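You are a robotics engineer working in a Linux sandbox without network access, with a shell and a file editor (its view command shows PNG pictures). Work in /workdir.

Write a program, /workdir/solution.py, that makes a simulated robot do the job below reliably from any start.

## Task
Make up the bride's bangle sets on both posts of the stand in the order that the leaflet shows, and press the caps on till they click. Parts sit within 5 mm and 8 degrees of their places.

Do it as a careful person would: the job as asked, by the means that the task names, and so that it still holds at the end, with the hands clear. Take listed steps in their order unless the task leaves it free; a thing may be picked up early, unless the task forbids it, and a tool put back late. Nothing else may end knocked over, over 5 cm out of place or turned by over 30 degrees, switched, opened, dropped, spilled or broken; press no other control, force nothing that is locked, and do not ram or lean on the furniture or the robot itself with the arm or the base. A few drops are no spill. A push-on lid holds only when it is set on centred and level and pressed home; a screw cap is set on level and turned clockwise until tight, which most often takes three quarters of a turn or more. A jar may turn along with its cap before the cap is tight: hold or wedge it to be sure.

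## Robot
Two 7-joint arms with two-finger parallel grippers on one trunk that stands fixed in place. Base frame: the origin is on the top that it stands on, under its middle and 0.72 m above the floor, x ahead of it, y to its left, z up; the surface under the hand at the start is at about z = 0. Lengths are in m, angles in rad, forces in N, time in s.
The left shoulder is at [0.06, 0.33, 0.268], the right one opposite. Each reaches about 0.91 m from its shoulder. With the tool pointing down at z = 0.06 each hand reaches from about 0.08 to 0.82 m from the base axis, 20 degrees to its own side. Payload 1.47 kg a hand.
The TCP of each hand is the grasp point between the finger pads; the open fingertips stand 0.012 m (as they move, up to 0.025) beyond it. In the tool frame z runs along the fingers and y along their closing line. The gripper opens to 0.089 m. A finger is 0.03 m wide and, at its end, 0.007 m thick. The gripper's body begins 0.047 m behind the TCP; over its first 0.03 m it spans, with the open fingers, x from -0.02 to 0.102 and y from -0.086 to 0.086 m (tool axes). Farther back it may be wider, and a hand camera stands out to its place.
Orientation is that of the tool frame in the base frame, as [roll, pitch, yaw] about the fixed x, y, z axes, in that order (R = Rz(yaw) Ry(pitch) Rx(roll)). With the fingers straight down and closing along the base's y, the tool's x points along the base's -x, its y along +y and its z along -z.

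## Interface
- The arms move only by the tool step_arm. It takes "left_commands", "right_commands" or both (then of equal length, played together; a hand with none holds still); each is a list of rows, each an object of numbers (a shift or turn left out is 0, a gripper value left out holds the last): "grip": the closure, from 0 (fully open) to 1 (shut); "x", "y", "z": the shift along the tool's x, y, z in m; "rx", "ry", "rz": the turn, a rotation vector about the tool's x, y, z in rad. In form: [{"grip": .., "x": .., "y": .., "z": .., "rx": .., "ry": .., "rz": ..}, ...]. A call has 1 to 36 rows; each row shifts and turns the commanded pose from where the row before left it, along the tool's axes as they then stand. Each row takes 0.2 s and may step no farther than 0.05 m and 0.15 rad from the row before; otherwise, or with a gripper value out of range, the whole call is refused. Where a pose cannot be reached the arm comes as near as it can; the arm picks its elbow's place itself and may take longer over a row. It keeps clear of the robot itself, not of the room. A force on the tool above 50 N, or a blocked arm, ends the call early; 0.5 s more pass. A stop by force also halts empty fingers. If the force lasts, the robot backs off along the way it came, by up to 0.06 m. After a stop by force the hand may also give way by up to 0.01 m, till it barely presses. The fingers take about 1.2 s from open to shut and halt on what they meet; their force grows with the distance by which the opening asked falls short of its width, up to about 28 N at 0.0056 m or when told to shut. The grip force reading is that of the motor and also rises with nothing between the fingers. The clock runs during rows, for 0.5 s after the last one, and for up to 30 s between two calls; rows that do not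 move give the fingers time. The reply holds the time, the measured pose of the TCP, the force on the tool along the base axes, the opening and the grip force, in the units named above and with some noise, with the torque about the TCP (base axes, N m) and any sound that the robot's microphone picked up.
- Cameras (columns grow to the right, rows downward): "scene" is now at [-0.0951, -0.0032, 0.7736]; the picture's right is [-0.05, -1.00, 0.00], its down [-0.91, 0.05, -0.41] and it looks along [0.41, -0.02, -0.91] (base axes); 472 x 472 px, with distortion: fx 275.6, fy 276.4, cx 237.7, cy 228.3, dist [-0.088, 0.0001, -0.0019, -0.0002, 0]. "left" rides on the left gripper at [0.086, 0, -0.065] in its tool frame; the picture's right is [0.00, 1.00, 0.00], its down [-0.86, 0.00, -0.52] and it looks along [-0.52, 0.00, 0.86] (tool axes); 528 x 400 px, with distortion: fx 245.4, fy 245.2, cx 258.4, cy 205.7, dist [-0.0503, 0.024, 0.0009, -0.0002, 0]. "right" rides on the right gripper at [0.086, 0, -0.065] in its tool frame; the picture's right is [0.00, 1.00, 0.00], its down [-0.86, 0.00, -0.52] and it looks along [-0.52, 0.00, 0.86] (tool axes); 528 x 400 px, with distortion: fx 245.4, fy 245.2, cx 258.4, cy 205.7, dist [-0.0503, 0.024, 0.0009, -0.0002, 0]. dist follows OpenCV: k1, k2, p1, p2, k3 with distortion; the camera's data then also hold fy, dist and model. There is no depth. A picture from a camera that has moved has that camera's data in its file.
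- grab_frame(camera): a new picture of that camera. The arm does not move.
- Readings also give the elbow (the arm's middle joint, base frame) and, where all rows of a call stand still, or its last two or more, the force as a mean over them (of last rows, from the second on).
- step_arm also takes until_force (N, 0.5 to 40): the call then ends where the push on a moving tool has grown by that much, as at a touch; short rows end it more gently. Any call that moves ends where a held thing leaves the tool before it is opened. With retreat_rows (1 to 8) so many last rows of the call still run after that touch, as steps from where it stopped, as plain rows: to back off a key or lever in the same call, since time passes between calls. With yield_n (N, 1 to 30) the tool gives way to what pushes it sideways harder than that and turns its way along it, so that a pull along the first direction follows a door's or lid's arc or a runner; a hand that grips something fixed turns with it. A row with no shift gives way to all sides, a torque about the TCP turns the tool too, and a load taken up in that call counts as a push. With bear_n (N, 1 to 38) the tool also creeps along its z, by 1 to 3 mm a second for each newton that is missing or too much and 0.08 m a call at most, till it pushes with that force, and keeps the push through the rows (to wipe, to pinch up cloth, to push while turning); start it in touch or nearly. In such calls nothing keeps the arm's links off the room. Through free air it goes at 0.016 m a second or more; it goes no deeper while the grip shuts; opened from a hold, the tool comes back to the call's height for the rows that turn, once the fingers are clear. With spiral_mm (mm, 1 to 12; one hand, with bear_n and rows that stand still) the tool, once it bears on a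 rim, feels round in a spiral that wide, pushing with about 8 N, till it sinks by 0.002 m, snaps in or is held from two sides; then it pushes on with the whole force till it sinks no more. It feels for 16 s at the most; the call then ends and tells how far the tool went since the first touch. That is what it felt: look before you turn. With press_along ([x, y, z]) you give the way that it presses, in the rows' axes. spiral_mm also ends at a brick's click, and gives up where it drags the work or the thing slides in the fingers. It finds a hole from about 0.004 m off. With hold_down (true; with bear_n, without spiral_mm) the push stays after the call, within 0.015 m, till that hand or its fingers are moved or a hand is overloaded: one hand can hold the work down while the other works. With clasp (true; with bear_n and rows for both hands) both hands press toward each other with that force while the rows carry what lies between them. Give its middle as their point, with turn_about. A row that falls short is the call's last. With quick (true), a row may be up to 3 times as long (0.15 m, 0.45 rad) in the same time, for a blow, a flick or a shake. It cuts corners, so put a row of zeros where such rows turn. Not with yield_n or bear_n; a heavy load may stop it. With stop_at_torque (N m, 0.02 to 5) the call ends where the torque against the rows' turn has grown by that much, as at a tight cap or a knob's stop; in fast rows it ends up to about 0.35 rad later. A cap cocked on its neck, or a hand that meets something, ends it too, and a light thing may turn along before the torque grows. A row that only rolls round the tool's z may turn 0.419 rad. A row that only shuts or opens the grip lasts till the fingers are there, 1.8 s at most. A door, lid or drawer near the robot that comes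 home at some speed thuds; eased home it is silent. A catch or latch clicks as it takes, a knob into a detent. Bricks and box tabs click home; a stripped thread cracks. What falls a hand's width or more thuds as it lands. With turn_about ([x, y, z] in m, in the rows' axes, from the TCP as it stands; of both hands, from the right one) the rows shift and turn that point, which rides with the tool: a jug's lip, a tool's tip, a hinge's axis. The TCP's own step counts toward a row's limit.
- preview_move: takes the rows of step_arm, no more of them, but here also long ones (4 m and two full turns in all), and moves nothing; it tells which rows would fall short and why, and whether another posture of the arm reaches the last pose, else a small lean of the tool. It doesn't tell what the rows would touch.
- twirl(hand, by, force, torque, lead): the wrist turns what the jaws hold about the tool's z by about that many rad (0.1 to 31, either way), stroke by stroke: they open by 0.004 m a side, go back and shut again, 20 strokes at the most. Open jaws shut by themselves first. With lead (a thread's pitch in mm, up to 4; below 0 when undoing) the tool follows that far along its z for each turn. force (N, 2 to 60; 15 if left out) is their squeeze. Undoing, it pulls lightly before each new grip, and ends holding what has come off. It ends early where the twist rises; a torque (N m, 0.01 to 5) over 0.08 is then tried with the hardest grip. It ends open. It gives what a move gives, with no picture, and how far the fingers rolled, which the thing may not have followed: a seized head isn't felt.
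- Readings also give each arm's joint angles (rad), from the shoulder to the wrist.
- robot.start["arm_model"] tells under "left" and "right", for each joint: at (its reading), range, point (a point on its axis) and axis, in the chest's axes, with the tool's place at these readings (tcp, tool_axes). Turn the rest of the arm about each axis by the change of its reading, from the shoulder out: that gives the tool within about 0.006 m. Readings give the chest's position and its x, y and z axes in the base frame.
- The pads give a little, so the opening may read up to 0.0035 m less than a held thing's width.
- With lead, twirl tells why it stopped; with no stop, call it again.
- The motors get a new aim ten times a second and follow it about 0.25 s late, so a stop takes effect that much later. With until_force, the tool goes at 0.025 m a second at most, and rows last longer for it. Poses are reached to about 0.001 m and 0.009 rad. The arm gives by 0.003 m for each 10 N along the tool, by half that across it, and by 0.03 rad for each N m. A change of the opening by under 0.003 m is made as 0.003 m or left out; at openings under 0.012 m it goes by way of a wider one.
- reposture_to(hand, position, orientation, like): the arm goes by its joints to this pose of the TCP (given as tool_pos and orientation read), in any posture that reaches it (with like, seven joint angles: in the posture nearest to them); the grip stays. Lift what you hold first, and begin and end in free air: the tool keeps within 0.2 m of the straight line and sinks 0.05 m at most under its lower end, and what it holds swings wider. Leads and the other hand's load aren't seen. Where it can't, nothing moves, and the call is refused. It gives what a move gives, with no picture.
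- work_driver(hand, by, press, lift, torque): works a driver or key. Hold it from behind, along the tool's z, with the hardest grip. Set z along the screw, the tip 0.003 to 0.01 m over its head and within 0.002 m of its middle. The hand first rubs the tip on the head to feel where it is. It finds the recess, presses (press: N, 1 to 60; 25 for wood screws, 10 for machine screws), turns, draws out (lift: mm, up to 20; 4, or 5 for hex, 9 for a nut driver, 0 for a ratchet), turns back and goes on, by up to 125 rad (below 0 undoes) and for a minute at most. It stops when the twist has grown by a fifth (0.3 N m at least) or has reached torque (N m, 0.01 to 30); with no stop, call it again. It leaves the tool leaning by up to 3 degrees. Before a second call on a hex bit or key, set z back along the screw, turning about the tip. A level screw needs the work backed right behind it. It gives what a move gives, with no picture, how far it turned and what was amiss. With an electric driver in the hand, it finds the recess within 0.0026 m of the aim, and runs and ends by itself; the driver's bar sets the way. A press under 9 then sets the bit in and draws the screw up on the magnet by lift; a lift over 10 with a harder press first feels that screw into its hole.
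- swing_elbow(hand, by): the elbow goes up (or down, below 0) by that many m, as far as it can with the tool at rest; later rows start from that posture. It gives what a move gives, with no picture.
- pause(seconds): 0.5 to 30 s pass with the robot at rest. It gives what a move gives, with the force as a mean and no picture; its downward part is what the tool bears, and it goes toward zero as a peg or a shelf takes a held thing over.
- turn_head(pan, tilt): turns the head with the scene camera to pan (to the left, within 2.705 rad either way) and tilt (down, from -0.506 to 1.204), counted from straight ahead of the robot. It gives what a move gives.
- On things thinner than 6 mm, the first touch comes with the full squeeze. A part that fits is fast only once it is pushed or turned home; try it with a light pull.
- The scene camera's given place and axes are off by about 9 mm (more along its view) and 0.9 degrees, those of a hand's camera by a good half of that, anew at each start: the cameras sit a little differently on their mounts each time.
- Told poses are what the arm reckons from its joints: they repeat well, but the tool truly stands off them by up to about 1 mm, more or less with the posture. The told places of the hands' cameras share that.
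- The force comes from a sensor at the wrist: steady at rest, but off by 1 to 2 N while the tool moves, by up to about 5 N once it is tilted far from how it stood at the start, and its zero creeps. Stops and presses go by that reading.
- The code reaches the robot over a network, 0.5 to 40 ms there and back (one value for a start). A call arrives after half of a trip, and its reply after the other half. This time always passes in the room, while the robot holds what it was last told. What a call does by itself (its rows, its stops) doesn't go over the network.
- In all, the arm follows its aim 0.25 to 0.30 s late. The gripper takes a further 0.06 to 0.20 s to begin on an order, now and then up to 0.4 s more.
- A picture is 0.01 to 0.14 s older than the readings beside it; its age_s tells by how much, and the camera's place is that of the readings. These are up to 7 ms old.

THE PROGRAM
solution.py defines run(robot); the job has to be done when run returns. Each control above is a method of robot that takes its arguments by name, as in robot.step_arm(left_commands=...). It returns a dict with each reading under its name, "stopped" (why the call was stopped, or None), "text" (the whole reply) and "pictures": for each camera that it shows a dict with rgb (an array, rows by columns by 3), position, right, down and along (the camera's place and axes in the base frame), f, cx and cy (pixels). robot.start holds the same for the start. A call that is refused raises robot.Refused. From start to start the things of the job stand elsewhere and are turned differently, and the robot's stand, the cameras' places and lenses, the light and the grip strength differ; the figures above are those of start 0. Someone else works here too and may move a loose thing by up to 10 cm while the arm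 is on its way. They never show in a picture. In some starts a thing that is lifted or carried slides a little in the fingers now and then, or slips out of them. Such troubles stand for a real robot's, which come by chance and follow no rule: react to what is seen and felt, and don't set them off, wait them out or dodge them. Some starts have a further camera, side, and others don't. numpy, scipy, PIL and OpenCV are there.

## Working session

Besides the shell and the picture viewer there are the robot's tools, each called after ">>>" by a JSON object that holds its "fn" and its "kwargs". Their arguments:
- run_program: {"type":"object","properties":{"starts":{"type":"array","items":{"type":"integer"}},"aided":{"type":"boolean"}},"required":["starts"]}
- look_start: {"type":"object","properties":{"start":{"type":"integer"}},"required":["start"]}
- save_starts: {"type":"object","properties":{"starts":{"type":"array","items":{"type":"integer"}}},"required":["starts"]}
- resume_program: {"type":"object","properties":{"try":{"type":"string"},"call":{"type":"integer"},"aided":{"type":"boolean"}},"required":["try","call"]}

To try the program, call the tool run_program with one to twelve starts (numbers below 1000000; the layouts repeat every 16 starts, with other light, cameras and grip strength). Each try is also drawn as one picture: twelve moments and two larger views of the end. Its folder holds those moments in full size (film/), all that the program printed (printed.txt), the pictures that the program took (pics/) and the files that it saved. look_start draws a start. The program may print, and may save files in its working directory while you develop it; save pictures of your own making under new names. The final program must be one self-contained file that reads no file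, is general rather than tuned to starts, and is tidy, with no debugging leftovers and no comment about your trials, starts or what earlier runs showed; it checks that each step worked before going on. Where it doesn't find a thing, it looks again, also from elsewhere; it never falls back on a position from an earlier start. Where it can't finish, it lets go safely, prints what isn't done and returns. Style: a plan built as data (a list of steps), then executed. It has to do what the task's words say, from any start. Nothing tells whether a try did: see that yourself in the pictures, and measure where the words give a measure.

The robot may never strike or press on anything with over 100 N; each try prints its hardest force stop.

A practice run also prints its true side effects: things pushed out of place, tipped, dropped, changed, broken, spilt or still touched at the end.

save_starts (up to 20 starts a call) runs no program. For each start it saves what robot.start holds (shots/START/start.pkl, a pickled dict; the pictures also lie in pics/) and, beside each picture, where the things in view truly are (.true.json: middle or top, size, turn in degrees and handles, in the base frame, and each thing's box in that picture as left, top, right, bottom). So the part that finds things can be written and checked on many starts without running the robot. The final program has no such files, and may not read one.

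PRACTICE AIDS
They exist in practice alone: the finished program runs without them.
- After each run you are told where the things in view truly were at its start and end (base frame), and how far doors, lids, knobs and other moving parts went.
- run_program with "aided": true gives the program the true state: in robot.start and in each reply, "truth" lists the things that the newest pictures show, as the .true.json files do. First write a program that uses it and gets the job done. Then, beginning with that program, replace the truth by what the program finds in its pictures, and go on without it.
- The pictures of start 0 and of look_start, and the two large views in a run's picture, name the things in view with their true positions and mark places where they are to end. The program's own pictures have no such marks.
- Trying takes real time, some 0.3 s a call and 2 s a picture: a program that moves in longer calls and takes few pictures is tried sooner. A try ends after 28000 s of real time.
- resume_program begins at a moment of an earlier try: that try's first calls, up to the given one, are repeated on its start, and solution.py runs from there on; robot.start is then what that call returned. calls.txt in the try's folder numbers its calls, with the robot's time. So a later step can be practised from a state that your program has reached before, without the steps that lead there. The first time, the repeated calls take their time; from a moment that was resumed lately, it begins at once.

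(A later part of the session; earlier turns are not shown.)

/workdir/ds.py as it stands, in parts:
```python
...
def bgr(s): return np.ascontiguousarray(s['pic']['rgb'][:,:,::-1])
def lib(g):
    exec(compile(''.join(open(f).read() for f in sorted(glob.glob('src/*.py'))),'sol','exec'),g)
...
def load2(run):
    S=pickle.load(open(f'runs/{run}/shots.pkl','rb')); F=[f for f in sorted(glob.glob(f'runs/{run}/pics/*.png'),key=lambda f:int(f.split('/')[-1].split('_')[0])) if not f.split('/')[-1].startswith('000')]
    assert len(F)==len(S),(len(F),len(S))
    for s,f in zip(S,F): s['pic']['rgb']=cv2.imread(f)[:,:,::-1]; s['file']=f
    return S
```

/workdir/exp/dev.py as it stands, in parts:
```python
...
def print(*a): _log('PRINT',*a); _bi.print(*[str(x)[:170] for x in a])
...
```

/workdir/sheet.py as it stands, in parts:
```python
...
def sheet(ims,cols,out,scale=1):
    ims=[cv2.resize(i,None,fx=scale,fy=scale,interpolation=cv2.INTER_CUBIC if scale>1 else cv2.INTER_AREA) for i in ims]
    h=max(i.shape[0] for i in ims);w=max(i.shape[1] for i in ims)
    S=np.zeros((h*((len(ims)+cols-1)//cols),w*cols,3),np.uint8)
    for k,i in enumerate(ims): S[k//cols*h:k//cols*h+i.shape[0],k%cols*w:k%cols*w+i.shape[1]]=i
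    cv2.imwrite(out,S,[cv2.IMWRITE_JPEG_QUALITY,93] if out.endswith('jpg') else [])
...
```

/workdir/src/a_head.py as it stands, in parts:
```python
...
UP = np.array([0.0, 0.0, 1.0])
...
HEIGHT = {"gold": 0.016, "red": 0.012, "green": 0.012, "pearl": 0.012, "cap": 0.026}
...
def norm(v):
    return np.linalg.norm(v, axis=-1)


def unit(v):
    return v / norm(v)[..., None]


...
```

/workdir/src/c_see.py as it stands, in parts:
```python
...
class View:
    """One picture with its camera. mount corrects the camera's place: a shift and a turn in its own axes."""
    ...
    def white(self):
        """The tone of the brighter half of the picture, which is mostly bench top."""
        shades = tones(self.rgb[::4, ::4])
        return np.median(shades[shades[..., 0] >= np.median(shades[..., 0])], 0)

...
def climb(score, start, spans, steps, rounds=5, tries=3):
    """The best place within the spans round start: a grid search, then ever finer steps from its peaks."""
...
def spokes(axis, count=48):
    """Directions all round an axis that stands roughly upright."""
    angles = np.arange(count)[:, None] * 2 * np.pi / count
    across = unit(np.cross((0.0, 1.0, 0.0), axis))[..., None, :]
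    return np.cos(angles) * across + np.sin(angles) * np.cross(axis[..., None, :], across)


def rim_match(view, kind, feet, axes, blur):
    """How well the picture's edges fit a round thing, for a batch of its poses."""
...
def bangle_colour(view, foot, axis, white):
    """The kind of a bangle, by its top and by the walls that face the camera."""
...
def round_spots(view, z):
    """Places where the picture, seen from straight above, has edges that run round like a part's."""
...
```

```bash
cd /workdir && cat exp/dev.py exp/drops.py ds.py sheet.py ed.py; ls runs/015_start8 runs/015_start8/pics | head -30; grep -h -E "DROP|TRUTH" runs/015_start*/log.txt | cut -c1-300
```

```text
# ======== development wrapper
import pickle as _pk,time as _tm,traceback as _tb,builtins as _bi
np.set_printoptions(precision=4,suppress=True,linewidth=200)
_shots=[];_J=[];_t0=_tm.time();_f=[]
def _log(*a):
    _bi.print('%6.1f %4.0f'%(_J[0].state['time_s'] if _J else 0,_tm.time()-_t0),*a,file=_f[0],flush=True)
def print(*a): _log('PRINT',*a); _bi.print(*[str(x)[:170] for x in a])
def _wrap(owner,name,fmt):
    g=owner if isinstance(owner,dict) else None; f=g[name] if g else getattr(owner,name)
    def w(*a,**k):
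        r=f(*a,**k); s=fmt(r,*a,**k)
        if s is not None: _log(name,*s)
        return r
    if g: g[name]=w
    else: setattr(owner,name,w)
def _look(self,camera):
    r=self.robot.grab_frame(camera=camera);p=dict(r['pictures'][camera]);who=[f.name for f in _tb.extract_stack()[:-1] if f.name!='w'][-3:]
    v=View(p,self.mounts.get(camera,np.zeros(6)));p.pop('rgb');b=self.bench
    _shots.append(dict(tag=who,hand=camera,pic=p,truth=r.get('truth'),mount=self.mounts.get(camera),posts=b.posts,leaflet=b.leaflet,stacks=[list(s) for s in b.stacks],state={k:v for k,v in self.state.items() if k not in('pictures','truth','text')}));_log('look',len(_shots)-1,camera,who[-2:]);return v
Rig.look=_look
G=globals()
_wrap(Rig,'__init__',lambda r,s,*a:_J.append(s))
_wrap(Rig,'call',lambda r,s,c,**k:(c,r,s.state.get('heard'),[s.force(h) for h in HANDS],[s.opening(h) for h in HANDS],[s.pose(h)[0] for h in HANDS]) if r or s.state.get('heard') else None)
_wrap(Rig,'move',lambda r,s,h,p,*a,**k:(h,'off',((s.pose(h)[0]-p)@s.pose(h)[1]*1e3).round(1),'F',s.force(h)) if 'until_force' in k else None)
_wrap(G,'spot_posts',lambda r,v:(r[0],None if r[1] is None else r[1].mean(0)))
_wrap(G,'calibrate',lambda r,*a:(r[0]*1e3,r[1].ravel()))
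_wrap(G,'fit_leaflet',lambda r,*a:r)
_wrap(G,'stack_height',lambda r,*a:('%.3f'%r,[round(_J[0].bench.stack_top(p),3) for p in(0,1)]))
_wrap(G,'fit_held',lambda r,v,k,t,h:(k,'%.2f'%r[1],((r[0]-h)*1e3).round(1)))
_wrap(G,'fit_post',lambda r,v,n,sp:(int(norm(_J[0].bench.posts-n).argmin()),r[2],'%.2f'%r[0],r[1][:2],((r[1]-n)*1e3).round(1)[:2]))
_wrap(Scout,'look_for_parts',lambda r,s,h,*a:(dict(Counter(p.kind for p in s.bench.parts)),len(s.unsearched)))
_wrap(Handler,'choose_grasp',lambda r,s,p,post=None:(p.kind,p.foot,post,r and (r[0].hand,float(r[0].hold[3]),round(float(r[1][0]),1))))
_run=run
def run(robot):
    _f.append(open('log.txt','w'))
    try: _run(robot)
    finally: _pk.dump(_shots,open('shots.pkl','wb'))

_rep=Rig.reposture
def _rep2(s,h,q,*a):
    q0=s.joints(h)
    try: return _rep(s,h,q,*a)
    except Trouble as t: _log('REPOSTURE',h,a,q0.round(2),q.round(2),s.joints(h).round(2),s.joints(other_hand(h)).round(2),t); raise
Rig.reposture=_rep2

def _asm(self):
    seed=int(abs(self.rig.mounts['right'][0])*1e7); rng=np.random.default_rng(seed); ks=list(rng.permutation(['gold','red','green','pearl','cap','red']))
    fs=rng.permutation([0,0.15,.4,.65,.85,1.0])
    return [Step('t',self.thread,('gold',0))]+[Step('drop',self.drop,(str(k),i%2,fs[i]),1) for i,k in enumerate(ks)]
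def _drop(self,kind,post,f):
  try:
    H,rig,b=self.handler,self.rig,self.bench; H.fetch(kind,post); load=H.load; h=load.hand
    rig.reach(h,H.ways_on(load,post)[0][2]); p=rig.pose(h)[0]; d=(b.posts[post]-H.held_pose()[0])*(1,1,0)
    rig.move(h,p+f*d); H.let_go(); rig.rise(h,.2); _log('DROP',kind,post,f,(1-f)*d)
    for a in (0.4,2.5,4.6):
        ax=tool_down(a+np.array([0,.3,-.3])); eyes=b.posts.mean(0)+.1*ax[:,:,0]+.3*UP
        self.scout.look_from([h],eyes-ax@CAMERA,ax,np.array([0,1,1]))
    _log('TRUTH',[(t['name'],(np.array(t['centre'])-b.posts.mean(0)).round(3).tolist(),t['tilt']) for t in _shots[-1]['truth'] if norm(np.array(t['centre'])-b.middle)<.16 and 'stand' not in t['name']])
  except Trouble as t: _log('T',t)
Job.assembly=_asm; Job.drop=_drop
import pickle,glob,numpy as np,cv2
from sheet import sheet
def load(runs=None):
    D={}
    for f in sorted(glob.glob('runs/00[57]_*/shots.pkl')):
        D[f.split('/')[1]]=pickle.load(open(f,'rb'))
    return D
def bgr(s): return np.ascontiguousarray(s['pic']['rgb'][:,:,::-1])
def lib(g):
    exec(compile(''.join(open(f).read() for f in sorted(glob.glob('src/*.py'))),'sol','exec'),g)
STAND={0:-.015,1:-.015,2:-.015,3:-.015,13:-.015,4:-.115,5:-.115,6:-.115,8:-.115,12:-.115,10:.085,11:.085,14:.085,7:-.615,9:-.515,15:-.465}
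def stand(n): l=n%16; return np.array([.225 if l==15 else .275,STAND[l],0])
def num(k): return int(k.split('start')[1])
np.set_printoptions(precision=2,suppress=True,linewidth=170)
def crop(g,view,kind,foot,axis=None,size=260,text='',pad=1.5,draw=True):
    axis=g['UP'] if axis is None else axis
    out=g['spokes'](axis,40); P=[]
    for r,h,side in g['rims'](kind):
        p=foot+h*axis+r*out; f=((view.eye-p)*out).sum(-1)*side>=0; P.append(view.project(p[f]))
    P=np.vstack(P); c=(P.min(0)+P.max(0))/2; w=(P.max(0)-P.min(0)).max()*pad; z=size/w
    M=np.array([[z,0,size/2-c[0]*z],[0,z,size/2-c[1]*z]])
    im=cv2.warpAffine(view.rgb[:,:,::-1].astype(np.uint8),M,(size,size),flags=cv2.INTER_CUBIC)
    if draw:
      for p in P: cv2.circle(im,tuple(np.round((M[:,:2]@p+M[:,2])*16).astype(int).tolist()),12,(255,255,0),-1,cv2.LINE_AA,4)
    cv2.putText(im,text,(2,12),0,.42,(0,0,0),3);cv2.putText(im,text,(2,12),0,.42,(255,255,255),1); return im
def load2(run):
    S=pickle.load(open(f'runs/{run}/shots.pkl','rb')); F=[f for f in sorted(glob.glob(f'runs/{run}/pics/*.png'),key=lambda f:int(f.split('/')[-1].split('_')[0])) if not f.split('/')[-1].startswith('000')]
    assert len(F)==len(S),(len(F),len(S))
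    for s,f in zip(S,F): s['pic']['rgb']=cv2.imread(f)[:,:,::-1]; s['file']=f
    return S
import sys,cv2,numpy as np
def sheet(ims,cols,out,scale=1):
    ims=[cv2.resize(i,None,fx=scale,fy=scale,interpolation=cv2.INTER_CUBIC if scale>1 else cv2.INTER_AREA) for i in ims]
    h=max(i.shape[0] for i in ims);w=max(i.shape[1] for i in ims)
    S=np.zeros((h*((len(ims)+cols-1)//cols),w*cols,3),np.uint8)
    for k,i in enumerate(ims): S[k//cols*h:k//cols*h+i.shape[0],k%cols*w:k%cols*w+i.shape[1]]=i
    cv2.imwrite(out,S,[cv2.IMWRITE_JPEG_QUALITY,93] if out.endswith('jpg') else [])
if __name__=='__main__':
    ims=[]
    for f in sys.argv[3:]:
        i=cv2.imread(f); cv2.putText(i,f.split('/')[-1][:-4],(4,14),0,.5,(255,255,0),1); ims.append(i)
    sheet(ims,int(sys.argv[1]),'v/s.jpg',float(sys.argv[2]))
def sub(f,a,b,n=1):
    s=open(f).read(); assert s.count(a)>=1,(f,'missing',a); assert n==0 or s.count(a)==n,(f,s.count(a),a); open(f,'w').write(s.replace(a,b))
def between(f,a,z,b):
    s=open(f).read(); i=s.index(a); j=s.index(z,i) if z else len(s); open(f,'w').write(s[:i]+b+s[j:])
runs/015_start8:
calls.txt
film
film.png
log.txt
pics
printed.txt
shots.pkl
solution.py

runs/015_start8/pics:
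000_left.json
000_left.png
000_right.json
000_right.png
000_scene.json
000_scene.png
000_side.json
000_side.png
001_left.json
001_left.png
002_right.json
002_right.png
003_scene.json
003_scene.png
006_right.json
006_right.png
010_right.json
010_right.png
013_right.json
 119.2  123 DROP red 0 1.0 [ 0.  0. -0.]
 130.2  133 TRUTH [('kara bangle', [-0.002, -0.058, 0.028], 0), ('lac bangle', [0.0, -0.058, 0.042], 0)]
 147.7  152 DROP gold 1 0.85 [ 0.0062  0.0062 -0.    ]
 158.6  163 TRUTH [('kara bangle', [-0.002, -0.058, 0.028], 0), ('lac bangle', [0.0, -0.058, 0.042], 0), ('kara bangle', [-0.012, 0.048, 0.094], 51)]
 174.7  179 DROP pearl 0 0.4 [ 0.0315  0.0002 -0.    ]
 185.8  190 TRUTH [('kara bangle', [-0.002, -0.058, 0.028], 0), ('lac bangle', [0.0, -0.058, 0.042], 0), ('pearl bangle', [-0.096, -0.057, 0.006], 180), ('kara bangle', [-0.012, 0.048, 0.094], 51)]
 203.6  209 DROP red 1 0.15 [ 0.043  0.025 -0.   ]
 214.6  220 TRUTH [('kara bangle', [-0.002, -0.058, 0.028], 0), ('lac bangle', [0.0, -0.058, 0.042], 0), ('pearl bangle', [-0.096, -0.057, 0.006], 180), ('lac bangle', [-0.114, -0.002, 0.012], 168), ('kara bangle', [-0.012, 0.048, 0.094], 51)]
 234.1  240 DROP cap 0 0.0 [ 0.0557  0.0002 -0.    ]
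 245.3  250 TRUTH [('kara bangle', [-0.002, -0.058, 0.028], 0), ('lac bangle', [0.0, -0.058, 0.042], 0), ('pearl bangle', [-0.096, -0.058, 0.006], 180), ('lac bangle', [-0.12, 0.007, 0.006], 180), ('kara bangle', [-0.012, 0.048, 0.094], 51), ('post cap', [-0.08, -0.038, 0.029], 8)]
 263.5  270 DROP green 1 0.65 [ 0.0145  0.0146 -0.    ]
 274.5  281 TRUTH [('kara bangle', [-0.002, -0.058, 0.028], 0), ('lac bangle', [0.0, -0.058, 0.042], 0), ('lac bangle', [-0.118, -0.002, 0.02], 171), ('pearl bangle', [-0.096, -0.058, 0.006], 180), ('lac bangle', [-0.12, 0.007, 0.006], 180), ('kara bangle', [-0.012, 0.048, 0.094], 51), ('post cap', 
 112.3  115 DROP red 0 0.65 [ 0.0145  0.0145 -0.    ]
 124.0  126 TRUTH [('lac bangle', [-0.01, -0.066, 0.093], 52), ('kara bangle', [-0.0, -0.058, 0.028], 0)]
 144.4  145 DROP green 1 1.0 [ 0.  0. -0.]
 156.2  156 TRUTH [('lac bangle', [-0.01, -0.066, 0.093], 52), ('lac bangle', [0.001, 0.059, 0.026], 0), ('kara bangle', [-0.0, -0.058, 0.028], 0)]
 176.0  177 DROP pearl 0 0.15 [ 0.039  -0.0225 -0.    ]
 188.2  188 TRUTH []
 219.7  221 DROP red 0 0.0 [ 0.0296 -0.0501 -0.    ]
 232.7  232 TRUTH []
 253.4  253 DROP cap 1 0.4 [ 0.0166  0.029  -0.    ]
 265.2  264 TRUTH [('lac bangle', [-0.01, -0.066, 0.093], 52), ('lac bangle', [-0.026, -0.003, 0.026], 0), ('lac bangle', [0.001, 0.059, 0.026], 0), ('pearl bangle', [-0.107, 0.001, 0.006], 180), ('kara bangle', [-0.0, -0.058, 0.028], 0), ('post cap', [-0.095, -0.067, 0.013], 0)]
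 134.6  139 DROP pearl 0 0.65 [ 0.0177  0.0103 -0.    ]
 147.4  150 TRUTH [('lac bangle', [0.129, -0.041, 0.006], 0), ('pearl bangle', [-0.108, -0.113, 0.006], 180), ('kara bangle', [-0.0, -0.059, 0.028], 0)]
 165.3  169 DROP red 1 0.15 [ 0.0483  0.0004 -0.    ]
 178.6  181 TRUTH [('pearl bangle', [-0.108, -0.113, 0.006], 180), ('kara bangle', [-0.0, -0.059, 0.028], 0)]
 204.1  207 DROP green 0 0.0 [ 0.0292 -0.0505 -0.    ]
 217.2  219 TRUTH [('lac bangle', [-0.029, -0.008, 0.034], 16), ('pearl bangle', [-0.108, -0.113, 0.006], 180), ('kara bangle', [-0.0, -0.059, 0.028], 0)]
 238.5  241 DROP red 1 1.0 [ 0.  0. -0.]
 249.7  252 TRUTH [('lac bangle', [0.001, 0.057, 0.026], 0), ('lac bangle', [-0.029, -0.008, 0.034], 16), ('pearl bangle', [-0.108, -0.113, 0.006], 180), ('kara bangle', [-0.0, -0.059, 0.028], 0)]
 267.7  270 DROP cap 0 0.85 [ 0.0022  0.008  -0.    ]
 279.7  282 TRUTH [('lac bangle', [0.001, 0.057, 0.026], 0), ('lac bangle', [-0.029, -0.008, 0.034], 16), ('pearl bangle', [-0.108, -0.113, 0.006], 180), ('kara bangle', [-0.0, -0.059, 0.028], 0)]
 300.0  302 DROP gold 1 0.4 [ 0.0245  0.0245 -0.    ]
 311.1  313 TRUTH [('kara bangle', [-0.112, 0.034, 0.008], 0), ('lac bangle', [0.001, 0.057, 0.026], 0), ('lac bangle', [-0.022, -0.001, 0.026], 0), ('pearl bangle', [-0.108, -0.113, 0.006], 180), ('kara bangle', [-0.0, -0.059, 0.028], 0)]
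  93.0  100 DROP green 0 1.0 [ 0. -0. -0.]
 104.5  111 TRUTH [('kara bangle', [-0.002, -0.057, 0.028], 0), ('lac bangle', [-0.001, -0.058, 0.042], 0), ('kara bangle', [0.109, 0.113, 0.008], 0), ('post cap', [-0.12, 0.058, 0.013], 0)]
 120.5  127 DROP gold 1 0.0 [ 0.0506 -0.0288 -0.    ]
 131.7  137 TRUTH [('kara bangle', [-0.002, -0.057, 0.028], 0), ('lac bangle', [-0.001, -0.058, 0.042], 0), ('kara bangle', [-0.057, 0.093, 0.021], 27), ('post cap', [-0.12, 0.058, 0.013], 0)]
 151.8  158 DROP cap 0 0.15 [ 0.0538  0.0001 -0.    ]
 163.6  169 TRUTH [('kara bangle', [-0.002, -0.057, 0.028], 0), ('lac bangle', [-0.001, -0.058, 0.042], 0), ('kara bangle', [-0.057, 0.093, 0.021], 27)]
 180.6  186 DROP red 1 0.85 [ 0.0076 -0.0043 -0.    ]
 192.0  197 TRUTH [('kara bangle', [-0.002, -0.057, 0.028], 0), ('lac bangle', [-0.012, 0.066, 0.093], 52), ('lac bangle', [-0.001, -0.058, 0.042], 0), ('kara bangle', [-0.057, 0.093, 0.021], 27)]
 208.5  216 DROP pearl 0 0.4 [ 0.0174 -0.0305 -0.    ]
 219.9  227 TRUTH [('kara bangle', [-0.002, -0.057, 0.028], 0), ('lac bangle', [-0.012, 0.066, 0.093], 52), ('lac bangle', [-0.001, -0.058, 0.042], 0), ('pearl bangle', [-0.069, 0.031, 0.018], 155), ('kara bangle', [-0.058, 0.094, 0.021], 26)]
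 237.3  246 DROP red 1 0.65 [ 0.0102 -0.0177 -0.    ]
 249.4  257 TRUTH [('kara bangle', [-0.002, -0.057, 0.028], 0), ('lac bangle', [-0.011, 0.066, 0.093], 50), ('lac bangle', [-0.001, -0.058, 0.042], 0), ('pearl bangle', [-0.069, 0.031, 0.018], 155), ('lac bangle', [-0.029, 0.153, 0.015], 163), ('kara bangle', [-0.058, 0.094, 0.021], 26)]
```

```bash
cd /workdir && cat > t20.py <<'E'
from ds import *
ims=[]
for r in (8,12,13,9):
    S=load2(f'015_start{r}'); D=[s for s in S if '_drop' in s['tag'] and 'look_from' in s['tag']]
    print(r,len(D), D[-1]['truth'][0])
    ims+=[bgr(s) for s in D[-3:]]
sheet(ims,3,'v/s.jpg')
E
python3 t20.py
```

```text
8 18 {'name': 'kara bangle', 'centre': [0.163, -0.08, 0.008], 'size': [0.062, 0.062, 0.016], 'yaw': -99.0, 'tilt': 0, 'foot_top_z': [0.0, 0.016]}
12 18 {'name': 'kara bangle', 'centre': [0.018, 0.196, 0.008], 'size': [0.062, 0.062, 0.016], 'yaw': 144.0, 'tilt': 0, 'foot_top_z': [0.0, 0.016]}
13 15 {'name': 'kara bangle', 'centre': [0.119, -0.07, 0.008], 'size': [0.062, 0.062, 0.016], 'yaw': -62.0, 'tilt': 0, 'foot_top_z': [0.0, 0.016]}
9 18 {'name': 'kara bangle', 'centre': [0.229, -0.316, 0.008], 'size': [0.062, 0.062, 0.016], 'yaw': -49.0, 'tilt': 0, 'foot_top_z': [0.0, 0.016]}
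```

View /workdir/v/s.jpg

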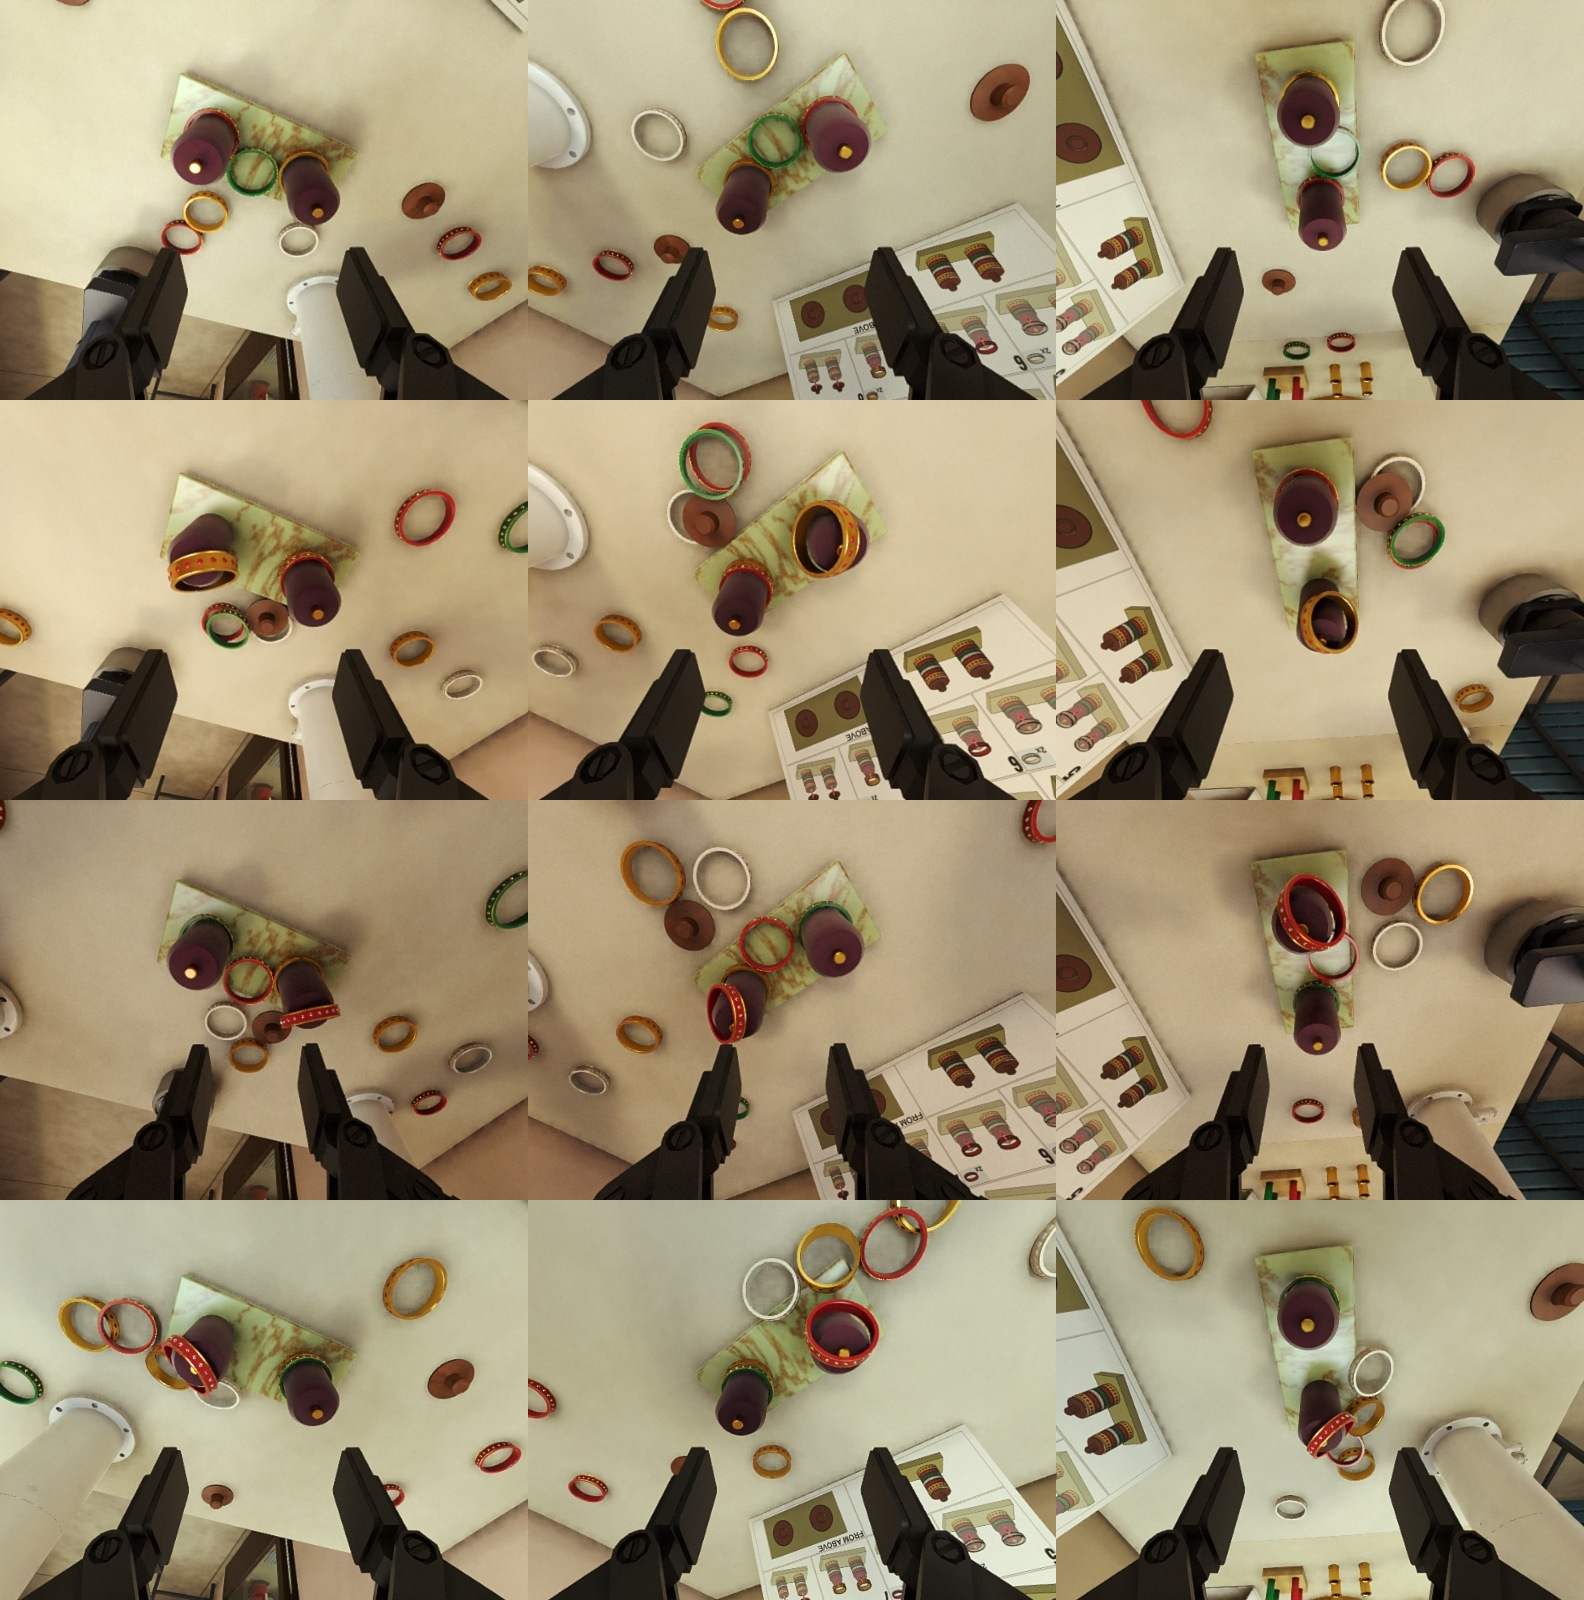

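```bash
cd /workdir && cat > t21.py <<'E'
from ds import *
import time,sys
lib(globals())
def fit_tilted(views, kind, middle, axis):
    def pose(x):
        axes = unit(np.insert(x[..., 3:], 2, np.sqrt(np.maximum(1 - norm(x[..., 3:]) ** 2, 0.1)), -1))
        return x[..., :3] - HEIGHT[kind] / 2 * axes, axes
    def score(x, coarse):
        return np.mean([rim_match(view, kind, *pose(x), 1.5 if coarse else 0.8) for view in views], 0)
    best, match = climb(score, np.append(middle, axis[:2]), (.006, .006, .008, .4, .4), (.002, .002, .004, .2, .2), rounds=6)
    return (*pose(best), match)
def job(a):
    r,k=a
    S=load2(f'015_start{r}'); D=[s for s in S if '_drop' in s['tag'] and 'look_from' in s['tag']]
    D=D[::-1][3*k:3*k+3]
    if not D: return ''
    V=[View(s['pic'],s['mount']) for s in D]; posts=D[0]['posts']; mid=posts.mean(0); t0=time.time()
    T={tuple(t['centre']):t for s in D for t in s['truth'] if norm(np.array(t['centre'])-mid)<.17 and 'stand' not in t['name']}
    C=np.array(list(T)); o=f'== {r} {k}\n'
    spots=[]
    for v in V:
        for s in round_spots(v,0.012):
            if norm((s-mid)[:2])<.17 and all(norm(s-q)>.006 for q in spots): spots.append(s)
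    starts=[(s+.008*UP,UP) for s in spots]
    for p in posts:
        d=spokes(UP); ax=.79*d+.61*UP; m=p+.0135*d+.093*UP
        sc=np.mean([rim_match(v,'red',m-.006*ax,ax,1.5) for v in V],0); i=sc.argmax(); starts.append((m[i],ax[i]))
    got=set()
    for m,ax in starts:
        fits=[(*fit_tilted(V,kd,m,ax),kd) for kd in ('red','gold','cap')]
        f,a,sc,kd=max(fits,key=lambda f:f[2]); c=f+HEIGHT[kd]/2*a; i=norm(C-c).argmin(); t=T[tuple(C[i])]
        if norm(C[i]-c)<.005: got.add(i)
        col=[bangle_colour(v,f,a,v.white()) for v in V]
        o+=f"  {np.array([f[2] for f in fits])} {kd} {col} c {((c-mid)*1e3).round()} tilt {np.degrees(np.arccos(a[2])):.0f} | {t['name']} {t['tilt']} err {((c-C[i])*1e3).round()}\n"
    for i in range(len(C)):
        if i not in got: o+=f"  MISSED {T[tuple(C[i])]['name']} {((C[i]-mid)*1e3).round()} {T[tuple(C[i])]['tilt']}\n"
    return o+'  %.1fs\n'%(time.time()-t0)
from multiprocessing import Pool
cv2.setNumThreads(1)
with Pool(4) as P: print(''.join(P.map(job,[(8,0),(12,0),(13,0),(13,1),(9,0)])))
E
nproc; OMP_NUM_THREADS=1 python3 t21.py
```

```text
2multiprocessing.pool.RemoteTraceback: 
"""
Traceback (most recent call last):
  File "/workdir/t21.py", line 31, in job
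    f,a,sc,kd=max(fits,key=lambda f:f[2]); c=f+HEIGHT[kd]/2*a; i=norm(C-c).argmin(); t=T[tuple(C[i])]
                                                                      ~^~
ValueError: operands could not be broadcast together with shapes (0,) (3,) 
"""

The above exception was the direct cause of the following exception:

Traceback (most recent call last):
  File "/workdir/t21.py", line 40, in <module>
    with Pool(4) as P: print(''.join(P.map(job,[(8,0),(12,0),(13,0),(13,1),(9,0)])))
                                     ~~~~~^^^^^^^^^^^^^^^^^^^^^^^^^^^^^^^^^^^^^^^^
ValueError: operands could not be broadcast together with shapes (0,) (3,) 
```

```bash
cd /workdir && cat > t20.py <<'E'
from ds import *
ims=[]
for r in (8,12,13,9):
    S=load2(f'015_start{r}'); D=[s for s in S if '_drop' in s['tag'] and 'look_from' in s['tag']]
    print(r,[len(s['truth'] or []) for s in D])
    for s in D:
        if not any('stand' in t['name'] for t in s['truth'] or []): ims.append(bgr(s)); print(s['file'],[t['name'] for t in s['truth'] or []])
sheet(ims[:6],3,'v/s.jpg',.6)
E
python3 t20.py
```

```text
8 [16, 16, 16, 16, 16, 16, 16, 16, 16, 16, 16, 16, 16, 16, 16, 16, 16, 16]
12 [16, 16, 16, 16, 16, 16, 16, 16, 16, 16, 16, 16, 16, 16, 16, 16, 16, 16]
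13 [16, 16, 16, 16, 16, 16, 0, 0, 0, 0, 0, 0, 16, 16, 16]
runs/015_start13/pics/161_right.png []
runs/015_start13/pics/164_right.png []
runs/015_start13/pics/168_right.png []
runs/015_start13/pics/195_left.png []
runs/015_start13/pics/199_left.png []
runs/015_start13/pics/202_left.png []
9 [16, 16, 16, 16, 16, 16, 16, 16, 16, 16, 16, 16, 16, 16, 16, 16, 16, 16]
```

View /workdir/v/s.jpg

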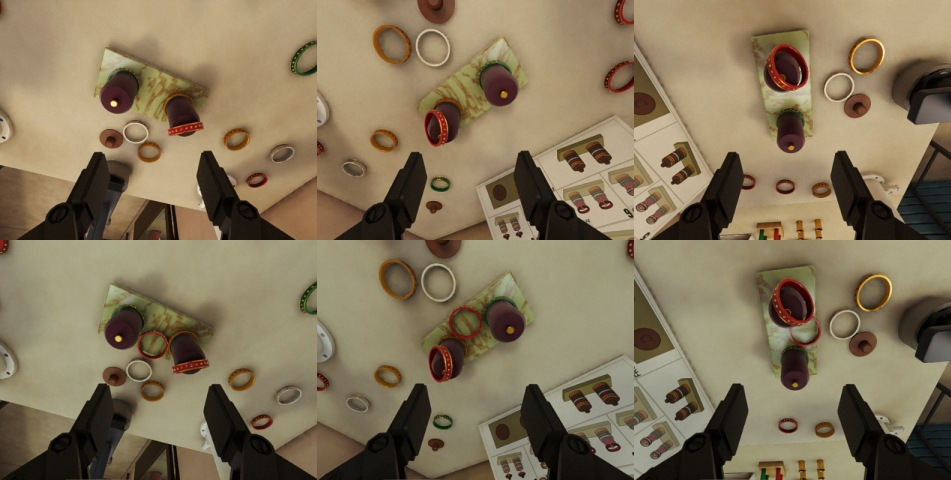

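```bash
cd /workdir && sed -i 's/(13,1),/(8,2),/; s/Pool(4)/Pool(2)/' t21.py && OMP_NUM_THREADS=1 python3 t21.py
```

```text
== 8 0
  [0.71 0.72 0.56] gold ['gold', 'gold', 'gold'] c [-112.   34.    7.] tilt 1 | kara bangle 0 err [ 0. -1. -1.]
  [0.5  0.47 0.48] red ['pearl', 'pearl', 'pearl'] c [-109. -112.    7.] tilt 11 | pearl bangle 180 err [-1.  0.  1.]
  [0.59 0.57 0.48] red ['green', 'green', 'green'] c [-21.  -2.  26.] tilt 0 | lac bangle 0 err [ 1. -1. -0.]
  [0.37 0.37 0.29] gold ['red', 'red', 'red'] c [ 1. 57. 24.] tilt 1 | lac bangle 0 err [-0.  0. -2.]
  [0.28 0.28 0.3 ] cap ['red', 'gold', 'gold'] c [  4. -47.  27.] tilt 35 | kara bangle 0 err [ 4. 11. -1.]
  [0.18 0.17 0.21] cap ['red', 'pearl', 'pearl'] c [  4. 120.  33.] tilt 5 | lac bangle 0 err [ 3. 63.  7.]
  [0.48 0.47 0.48] cap ['pearl', 'pearl', 'pearl'] c [-109. -112.   17.] tilt 7 | pearl bangle 180 err [-1.  0. 11.]
  [0.59 0.57 0.5 ] red ['green', 'green', 'green'] c [-21.  -2.  26.] tilt 0 | lac bangle 0 err [ 1. -1. -0.]
  [0.36 0.37 0.29] gold ['red', 'red', 'red'] c [ 1. 57. 24.] tilt 1 | lac bangle 0 err [-0.  0. -2.]
  [0.39 0.39 0.3 ] red ['gold', 'gold', 'gold'] c [  1. -60.  30.] tilt 2 | kara bangle 0 err [ 1. -1.  2.]
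  [0.22 0.21 0.25] cap ['pearl', 'red', 'gold'] c [  33. -108.   24.] tilt 7 | kara bangle 0 err [ 33. -49.  -4.]
  [0.2  0.21 0.19] gold ['red', 'red', 'pearl'] c [25. 56. 34.] tilt 28 | lac bangle 0 err [24. -1.  8.]
  [0.47 0.44 0.39] red ['red', 'pearl', 'red'] c [-170.   53.    8.] tilt 4 | kara bangle 0 err [-58.  19.   0.]
  [0.49 0.47 0.47] red ['pearl', 'pearl', 'pearl'] c [-105. -111.    8.] tilt 5 | pearl bangle 180 err [3. 2. 2.]
  [0.19 0.17 0.24] cap ['gold', 'pearl', 'red'] c [ -39. -101.   21.] tilt 7 | kara bangle 0 err [-39. -42.  -7.]
  [0.19 0.17 0.27] cap ['pearl', 'pearl', 'red'] c [-45.  66.  11.] tilt 11 | lac bangle 0 err [-46.   8. -15.]
  [0.59 0.57 0.48] red ['green', 'green', 'green'] c [-21.  -2.  26.] tilt 0 | lac bangle 0 err [ 1. -1. -0.]
  [0.39 0.39 0.3 ] red ['gold', 'gold', 'gold'] c [  1. -60.  30.] tilt 3 | kara bangle 0 err [ 1. -1.  2.]
  [0.37 0.37 0.29] gold ['red', 'red', 'red'] c [ 1. 57. 24.] tilt 1 | lac bangle 0 err [-0.  0. -2.]
  [0.27 0.26 0.35] cap ['red', 'red', 'red'] c [ -3. -50.  90.] tilt 45 | kara bangle 0 err [-3.  8. 62.]
  [0.32 0.3  0.36] cap ['red', 'red', 'red'] c [ 1. 47. 93.] tilt 35 | lac bangle 0 err [ -0. -10.  67.]
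  33.4s
== 12 0
  [0.68 0.66 0.61] red ['green', 'green', 'green'] c [-118.   -5.   20.] tilt 9 | lac bangle 171 err [ 0. -3. -0.]
  [0.4  0.38 0.43] cap ['red', 'red', 'red'] c [-88. -66.  21.] tilt 22 | pearl bangle 180 err [ 7. -8. 15.]
  [0.2  0.19 0.22] cap ['gold', 'pearl', 'pearl'] c [-20. 117.  19.] tilt 21 | kara bangle 51 err [ -9.  69. -75.]
  [0.2  0.2  0.22] cap ['gold', 'gold', 'gold'] c [-20.  88.  22.] tilt 26 | kara bangle 51 err [ -8.  40. -72.]
  [0.25 0.24 0.28] cap ['red', 'gold', 'red'] c [  4. -51.  33.] tilt 34 | kara bangle 0 err [6. 7. 5.]
  [0.36 0.35 0.51] cap ['gold', 'red', 'gold'] c [-81. -47.  25.] tilt 1 | post cap 0 err [ 0. -2. -0.]
  [0.33 0.34 0.24] gold ['red', 'red', 'red'] c [  2. -65.  34.] tilt 16 | kara bangle 0 err [ 4. -7.  6.]
  [0.23 0.23 0.22] red ['gold', 'gold', 'gold'] c [10. 40. 27.] tilt 39 | kara bangle 51 err [ 22.  -8. -67.]
  [0.2  0.2  0.25] cap ['gold', 'red', 'gold'] c [  29. -104.   32.] tilt 12 | lac bangle 0 err [ 28. -47. -10.]
  [0.13 0.16 0.15] gold ['pearl', 'gold', 'gold'] c [-56.  58.  17.] tilt 50 | lac bangle 180 err [64. 51. 11.]
  [0.2  0.19 0.23] cap ['gold', 'pearl', 'red'] c [-36. -97.  29.] tilt 11 | kara bangle 0 err [-35. -39.   1.]
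  [0.37 0.37 0.24] gold ['red', 'red', 'gold'] c [  0. -62.  34.] tilt 5 | kara bangle 0 err [ 2. -4.  6.]
  [0.32 0.31 0.39] cap ['red', 'red', 'red'] c [ -4. -51.  93.] tilt 32 | lac bangle 0 err [-4.  7. 51.]
  [0.65 0.69 0.51] gold ['gold', 'gold', 'gold'] c [-12.  47.  94.] tilt 52 | kara bangle 51 err [-0. -1. -0.]
  MISSED kara bangle [ -2. -58.  28.] 0
  MISSED lac bangle [  0. -58.  42.] 0
  MISSED pearl bangle [-96. -58.   6.] 180
  MISSED lac bangle [-120.    7.    6.] 180
  22.9s
== 13 0
  [0.67 0.68 0.56] gold ['gold', 'gold', 'gold'] c [-156.  -55.    8.] tilt 0 | kara bangle 0 err [-0. -0.  0.]
  [0.64 0.6  0.57] red ['pearl', 'pearl', 'pearl'] c [-108.   -1.    6.] tilt 9 | pearl bangle 180 err [-0. -2.  0.]
  [0.35 0.33 0.59] cap ['red', 'red', 'red'] c [-95. -68.  12.] tilt 1 | post cap 0 err [ 0. -1. -1.]
  [0.57 0.56 0.51] red ['red', 'red', 'red'] c [-26.  -2.  30.] tilt 19 | lac bangle 0 err [0. 1. 4.]
  [0.31 0.3  0.23] red ['red', 'gold', 'gold'] c [ -8. -57.  24.] tilt 27 | kara bangle 0 err [-7.  1. -4.]
  [0.35 0.35 0.28] gold ['gold', 'gold', 'red'] c [-0. 59. 26.] tilt 1 | lac bangle 0 err [-1.  0. -0.]
  [0.17 0.16 0.21] cap ['red', 'pearl', 'green'] c [  5. 120.  29.] tilt 8 | lac bangle 0 err [ 4. 61.  3.]
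  [0.35 0.33 0.59] cap ['red', 'red', 'red'] c [-95. -68.  12.] tilt 1 | post cap 0 err [ 0. -1. -1.]
  [0.57 0.56 0.51] red ['red', 'red', 'red'] c [-26.  -2.  29.] tilt 20 | lac bangle 0 err [0. 1. 3.]
  [0.35 0.35 0.28] gold ['red', 'gold', 'red'] c [-0. 59. 26.] tilt 1 | lac bangle 0 err [-1.  0. -0.]
  [0.34 0.34 0.29] gold ['red', 'gold', 'gold'] c [  0. -59.  29.] tilt 3 | kara bangle 0 err [ 1. -1.  1.]
  [0.14 0.15 0.18] cap ['pearl', 'red', 'gold'] c [  15. -107.   29.] tilt 42 | kara bangle 0 err [ 16. -49.   1.]
  [0.21 0.22 0.22] gold ['red', 'red', 'pearl'] c [25. 57. 34.] tilt 24 | lac bangle 0 err [24. -2.  8.]
  [0.16 0.16 0.16] gold ['pearl', 'red', 'gold'] c [  27. -111.   23.] tilt 34 | kara bangle 0 err [ 27. -53.  -5.]
  [0.35 0.31 0.4 ] cap ['red', 'red', 'red'] c [-91. -68.  10.] tilt 19 | post cap 0 err [ 5. -1. -3.]
  [0.2  0.19 0.26] cap ['pearl', 'pearl', 'red'] c [-47.  67.  11.] tilt 10 | lac bangle 0 err [-47.   8. -15.]
  [0.57 0.56 0.51] red ['red', 'red', 'red'] c [-26.  -2.  30.] tilt 19 | lac bangle 0 err [0. 1. 4.]
  [0.34 0.34 0.3 ] gold ['red', 'gold', 'gold'] c [  0. -59.  29.] tilt 3 | kara bangle 0 err [ 1. -2.  1.]
  [0.34 0.35 0.28] gold ['red', 'gold', 'red'] c [-0. 59. 26.] tilt 1 | lac bangle 0 err [-1.  0. -0.]
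  [0.65 0.59 0.48] red ['red', 'red', 'red'] c [-10. -66.  92.] tilt 53 | lac bangle 52 err [ 0. -0. -1.]
  [0.28 0.24 0.34] cap ['red', 'red', 'red'] c [ 4. 66. 94.] tilt 29 | lac bangle 0 err [ 4.  6. 68.]
  33.8s
== 8 2
  [0.49 0.47 0.48] red ['pearl', 'pearl', 'pearl'] c [-105. -110.    9.] tilt 6 | pearl bangle 180 err [3. 3. 3.]
  [0.65 0.62 0.49] red ['green', 'green', 'green'] c [-30.  -8.  34.] tilt 17 | lac bangle 16 err [-1. -0. -0.]
  [0.37 0.37 0.28] gold ['red', 'red', 'red'] c [ 1. 57. 24.] tilt 1 | lac bangle 0 err [-0. -0. -2.]
  [0.27 0.26 0.28] cap ['red', 'gold', 'gold'] c [  3. -48.  28.] tilt 36 | kara bangle 0 err [ 3. 11. -0.]
  [0.18 0.17 0.21] cap ['red', 'pearl', 'pearl'] c [  4. 121.  32.] tilt 4 | lac bangle 0 err [ 3. 64.  6.]
  [0.5  0.46 0.49] red ['pearl', 'pearl', 'pearl'] c [-106. -110.    8.] tilt 5 | pearl bangle 180 err [2. 2. 2.]
  [0.65 0.62 0.49] red ['green', 'green', 'green'] c [-30.  -8.  34.] tilt 17 | lac bangle 16 err [-1. -0. -0.]
  [0.36 0.37 0.3 ] gold ['red', 'red', 'red'] c [ 1. 57. 24.] tilt 1 | lac bangle 0 err [-0. -0. -2.]
  [0.35 0.34 0.27] red ['gold', 'gold', 'gold'] c [ -0. -61.  34.] tilt 11 | kara bangle 0 err [-0. -3.  6.]
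  [0.22 0.21 0.25] cap ['gold', 'red', 'gold'] c [  32. -104.   30.] tilt 8 | kara bangle 0 err [ 32. -46.   2.]
  [0.19 0.2  0.2 ] gold ['red', 'red', 'pearl'] c [25. 56. 34.] tilt 29 | lac bangle 0 err [24. -1.  8.]
  [0.41 0.4  0.41] red ['red', 'pearl', 'red'] c [-163.   52.   10.] tilt 14 | lac bangle 16 err [-134.   60.  -24.]
  [0.52 0.5  0.46] red ['pearl', 'pearl', 'pearl'] c [-107. -112.    6.] tilt 5 | pearl bangle 180 err [1. 1. 0.]
  [0.65 0.62 0.48] red ['green', 'green', 'green'] c [-30.  -8.  34.] tilt 17 | lac bangle 16 err [-1. -0. -0.]
  [0.18 0.18 0.27] cap ['pearl', 'pearl', 'red'] c [-46.  66.   9.] tilt 9 | lac bangle 0 err [-47.   9. -17.]
  [0.19 0.18 0.23] cap ['gold', 'pearl', 'red'] c [ -39. -101.   22.] tilt 6 | kara bangle 0 err [-39. -43.  -6.]
  [0.36 0.36 0.26] red ['gold', 'gold', 'gold'] c [  0. -60.  34.] tilt 3 | kara bangle 0 err [ 0. -1.  6.]
  [0.27 0.26 0.35] cap ['red', 'red', 'red'] c [ -3. -51.  90.] tilt 44 | kara bangle 0 err [-3.  8. 62.]
  [0.32 0.31 0.36] cap ['red', 'red', 'red'] c [ 1. 47. 93.] tilt 36 | lac bangle 0 err [ -0. -11.  67.]
  MISSED kara bangle [ -0. -59.  28.] 0
  30.8s
== 9 0
  [0.48 0.47 0.41] red ['pearl', 'pearl', 'red'] c [-68.  31.  16.] tilt 26 | pearl bangle 155 err [ 1. -0. -2.]
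  [0.49 0.53 0.44] gold ['gold', 'gold', 'gold'] c [-57.  94.  22.] tilt 26 | kara bangle 26 err [0. 1. 1.]
  [0.64 0.61 0.53] red ['red', 'red', 'red'] c [-28. 154.  15.] tilt 19 | lac bangle 163 err [ 1.  1. -0.]
  [0.34 0.32 0.32] red ['red', 'red', 'red'] c [ 3. 62. 23.] tilt 25 | kara bangle 26 err [ 60. -32.   2.]
  [0.24 0.27 0.28] cap ['red', 'gold', 'gold'] c [  2. -48.  34.] tilt 42 | kara bangle 0 err [ 3. 10.  6.]
  [0.35 0.34 0.23] red ['red', 'gold', 'gold'] c [  0. -61.  34.] tilt 13 | kara bangle 0 err [ 2. -4.  6.]
  [0.24 0.24 0.24] red ['red', 'red', 'red'] c [13. 71. 34.] tilt 34 | lac bangle 50 err [ 23.   5. -59.]
  [0.21 0.21 0.23] cap ['pearl', 'red', 'gold'] c [  30. -103.   29.] tilt 6 | kara bangle 0 err [ 31. -46.   1.]
  [0.2  0.19 0.24] cap ['pearl', 'pearl', 'red'] c [ -41. -101.   20.] tilt 8 | kara bangle 0 err [-40. -43.  -8.]
  [0.36 0.36 0.23] red ['red', 'green', 'gold'] c [ -2. -60.  34.] tilt 10 | kara bangle 0 err [-0. -2.  6.]
  [0.34 0.32 0.32] red ['red', 'red', 'red'] c [ 3. 62. 23.] tilt 25 | kara bangle 26 err [ 60. -32.   2.]
  [0.33 0.32 0.41] cap ['red', 'pearl', 'red'] c [ -8. -53.  91.] tilt 37 | lac bangle 0 err [-8.  5. 49.]
  [0.63 0.54 0.48] red ['red', 'red', 'red'] c [-10.  66.  93.] tilt 50 | lac bangle 50 err [ 0.  0. -0.]
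  MISSED kara bangle [ -2. -57.  28.] 0
  MISSED lac bangle [ -1. -58.  42.] 0
  21.4s
```

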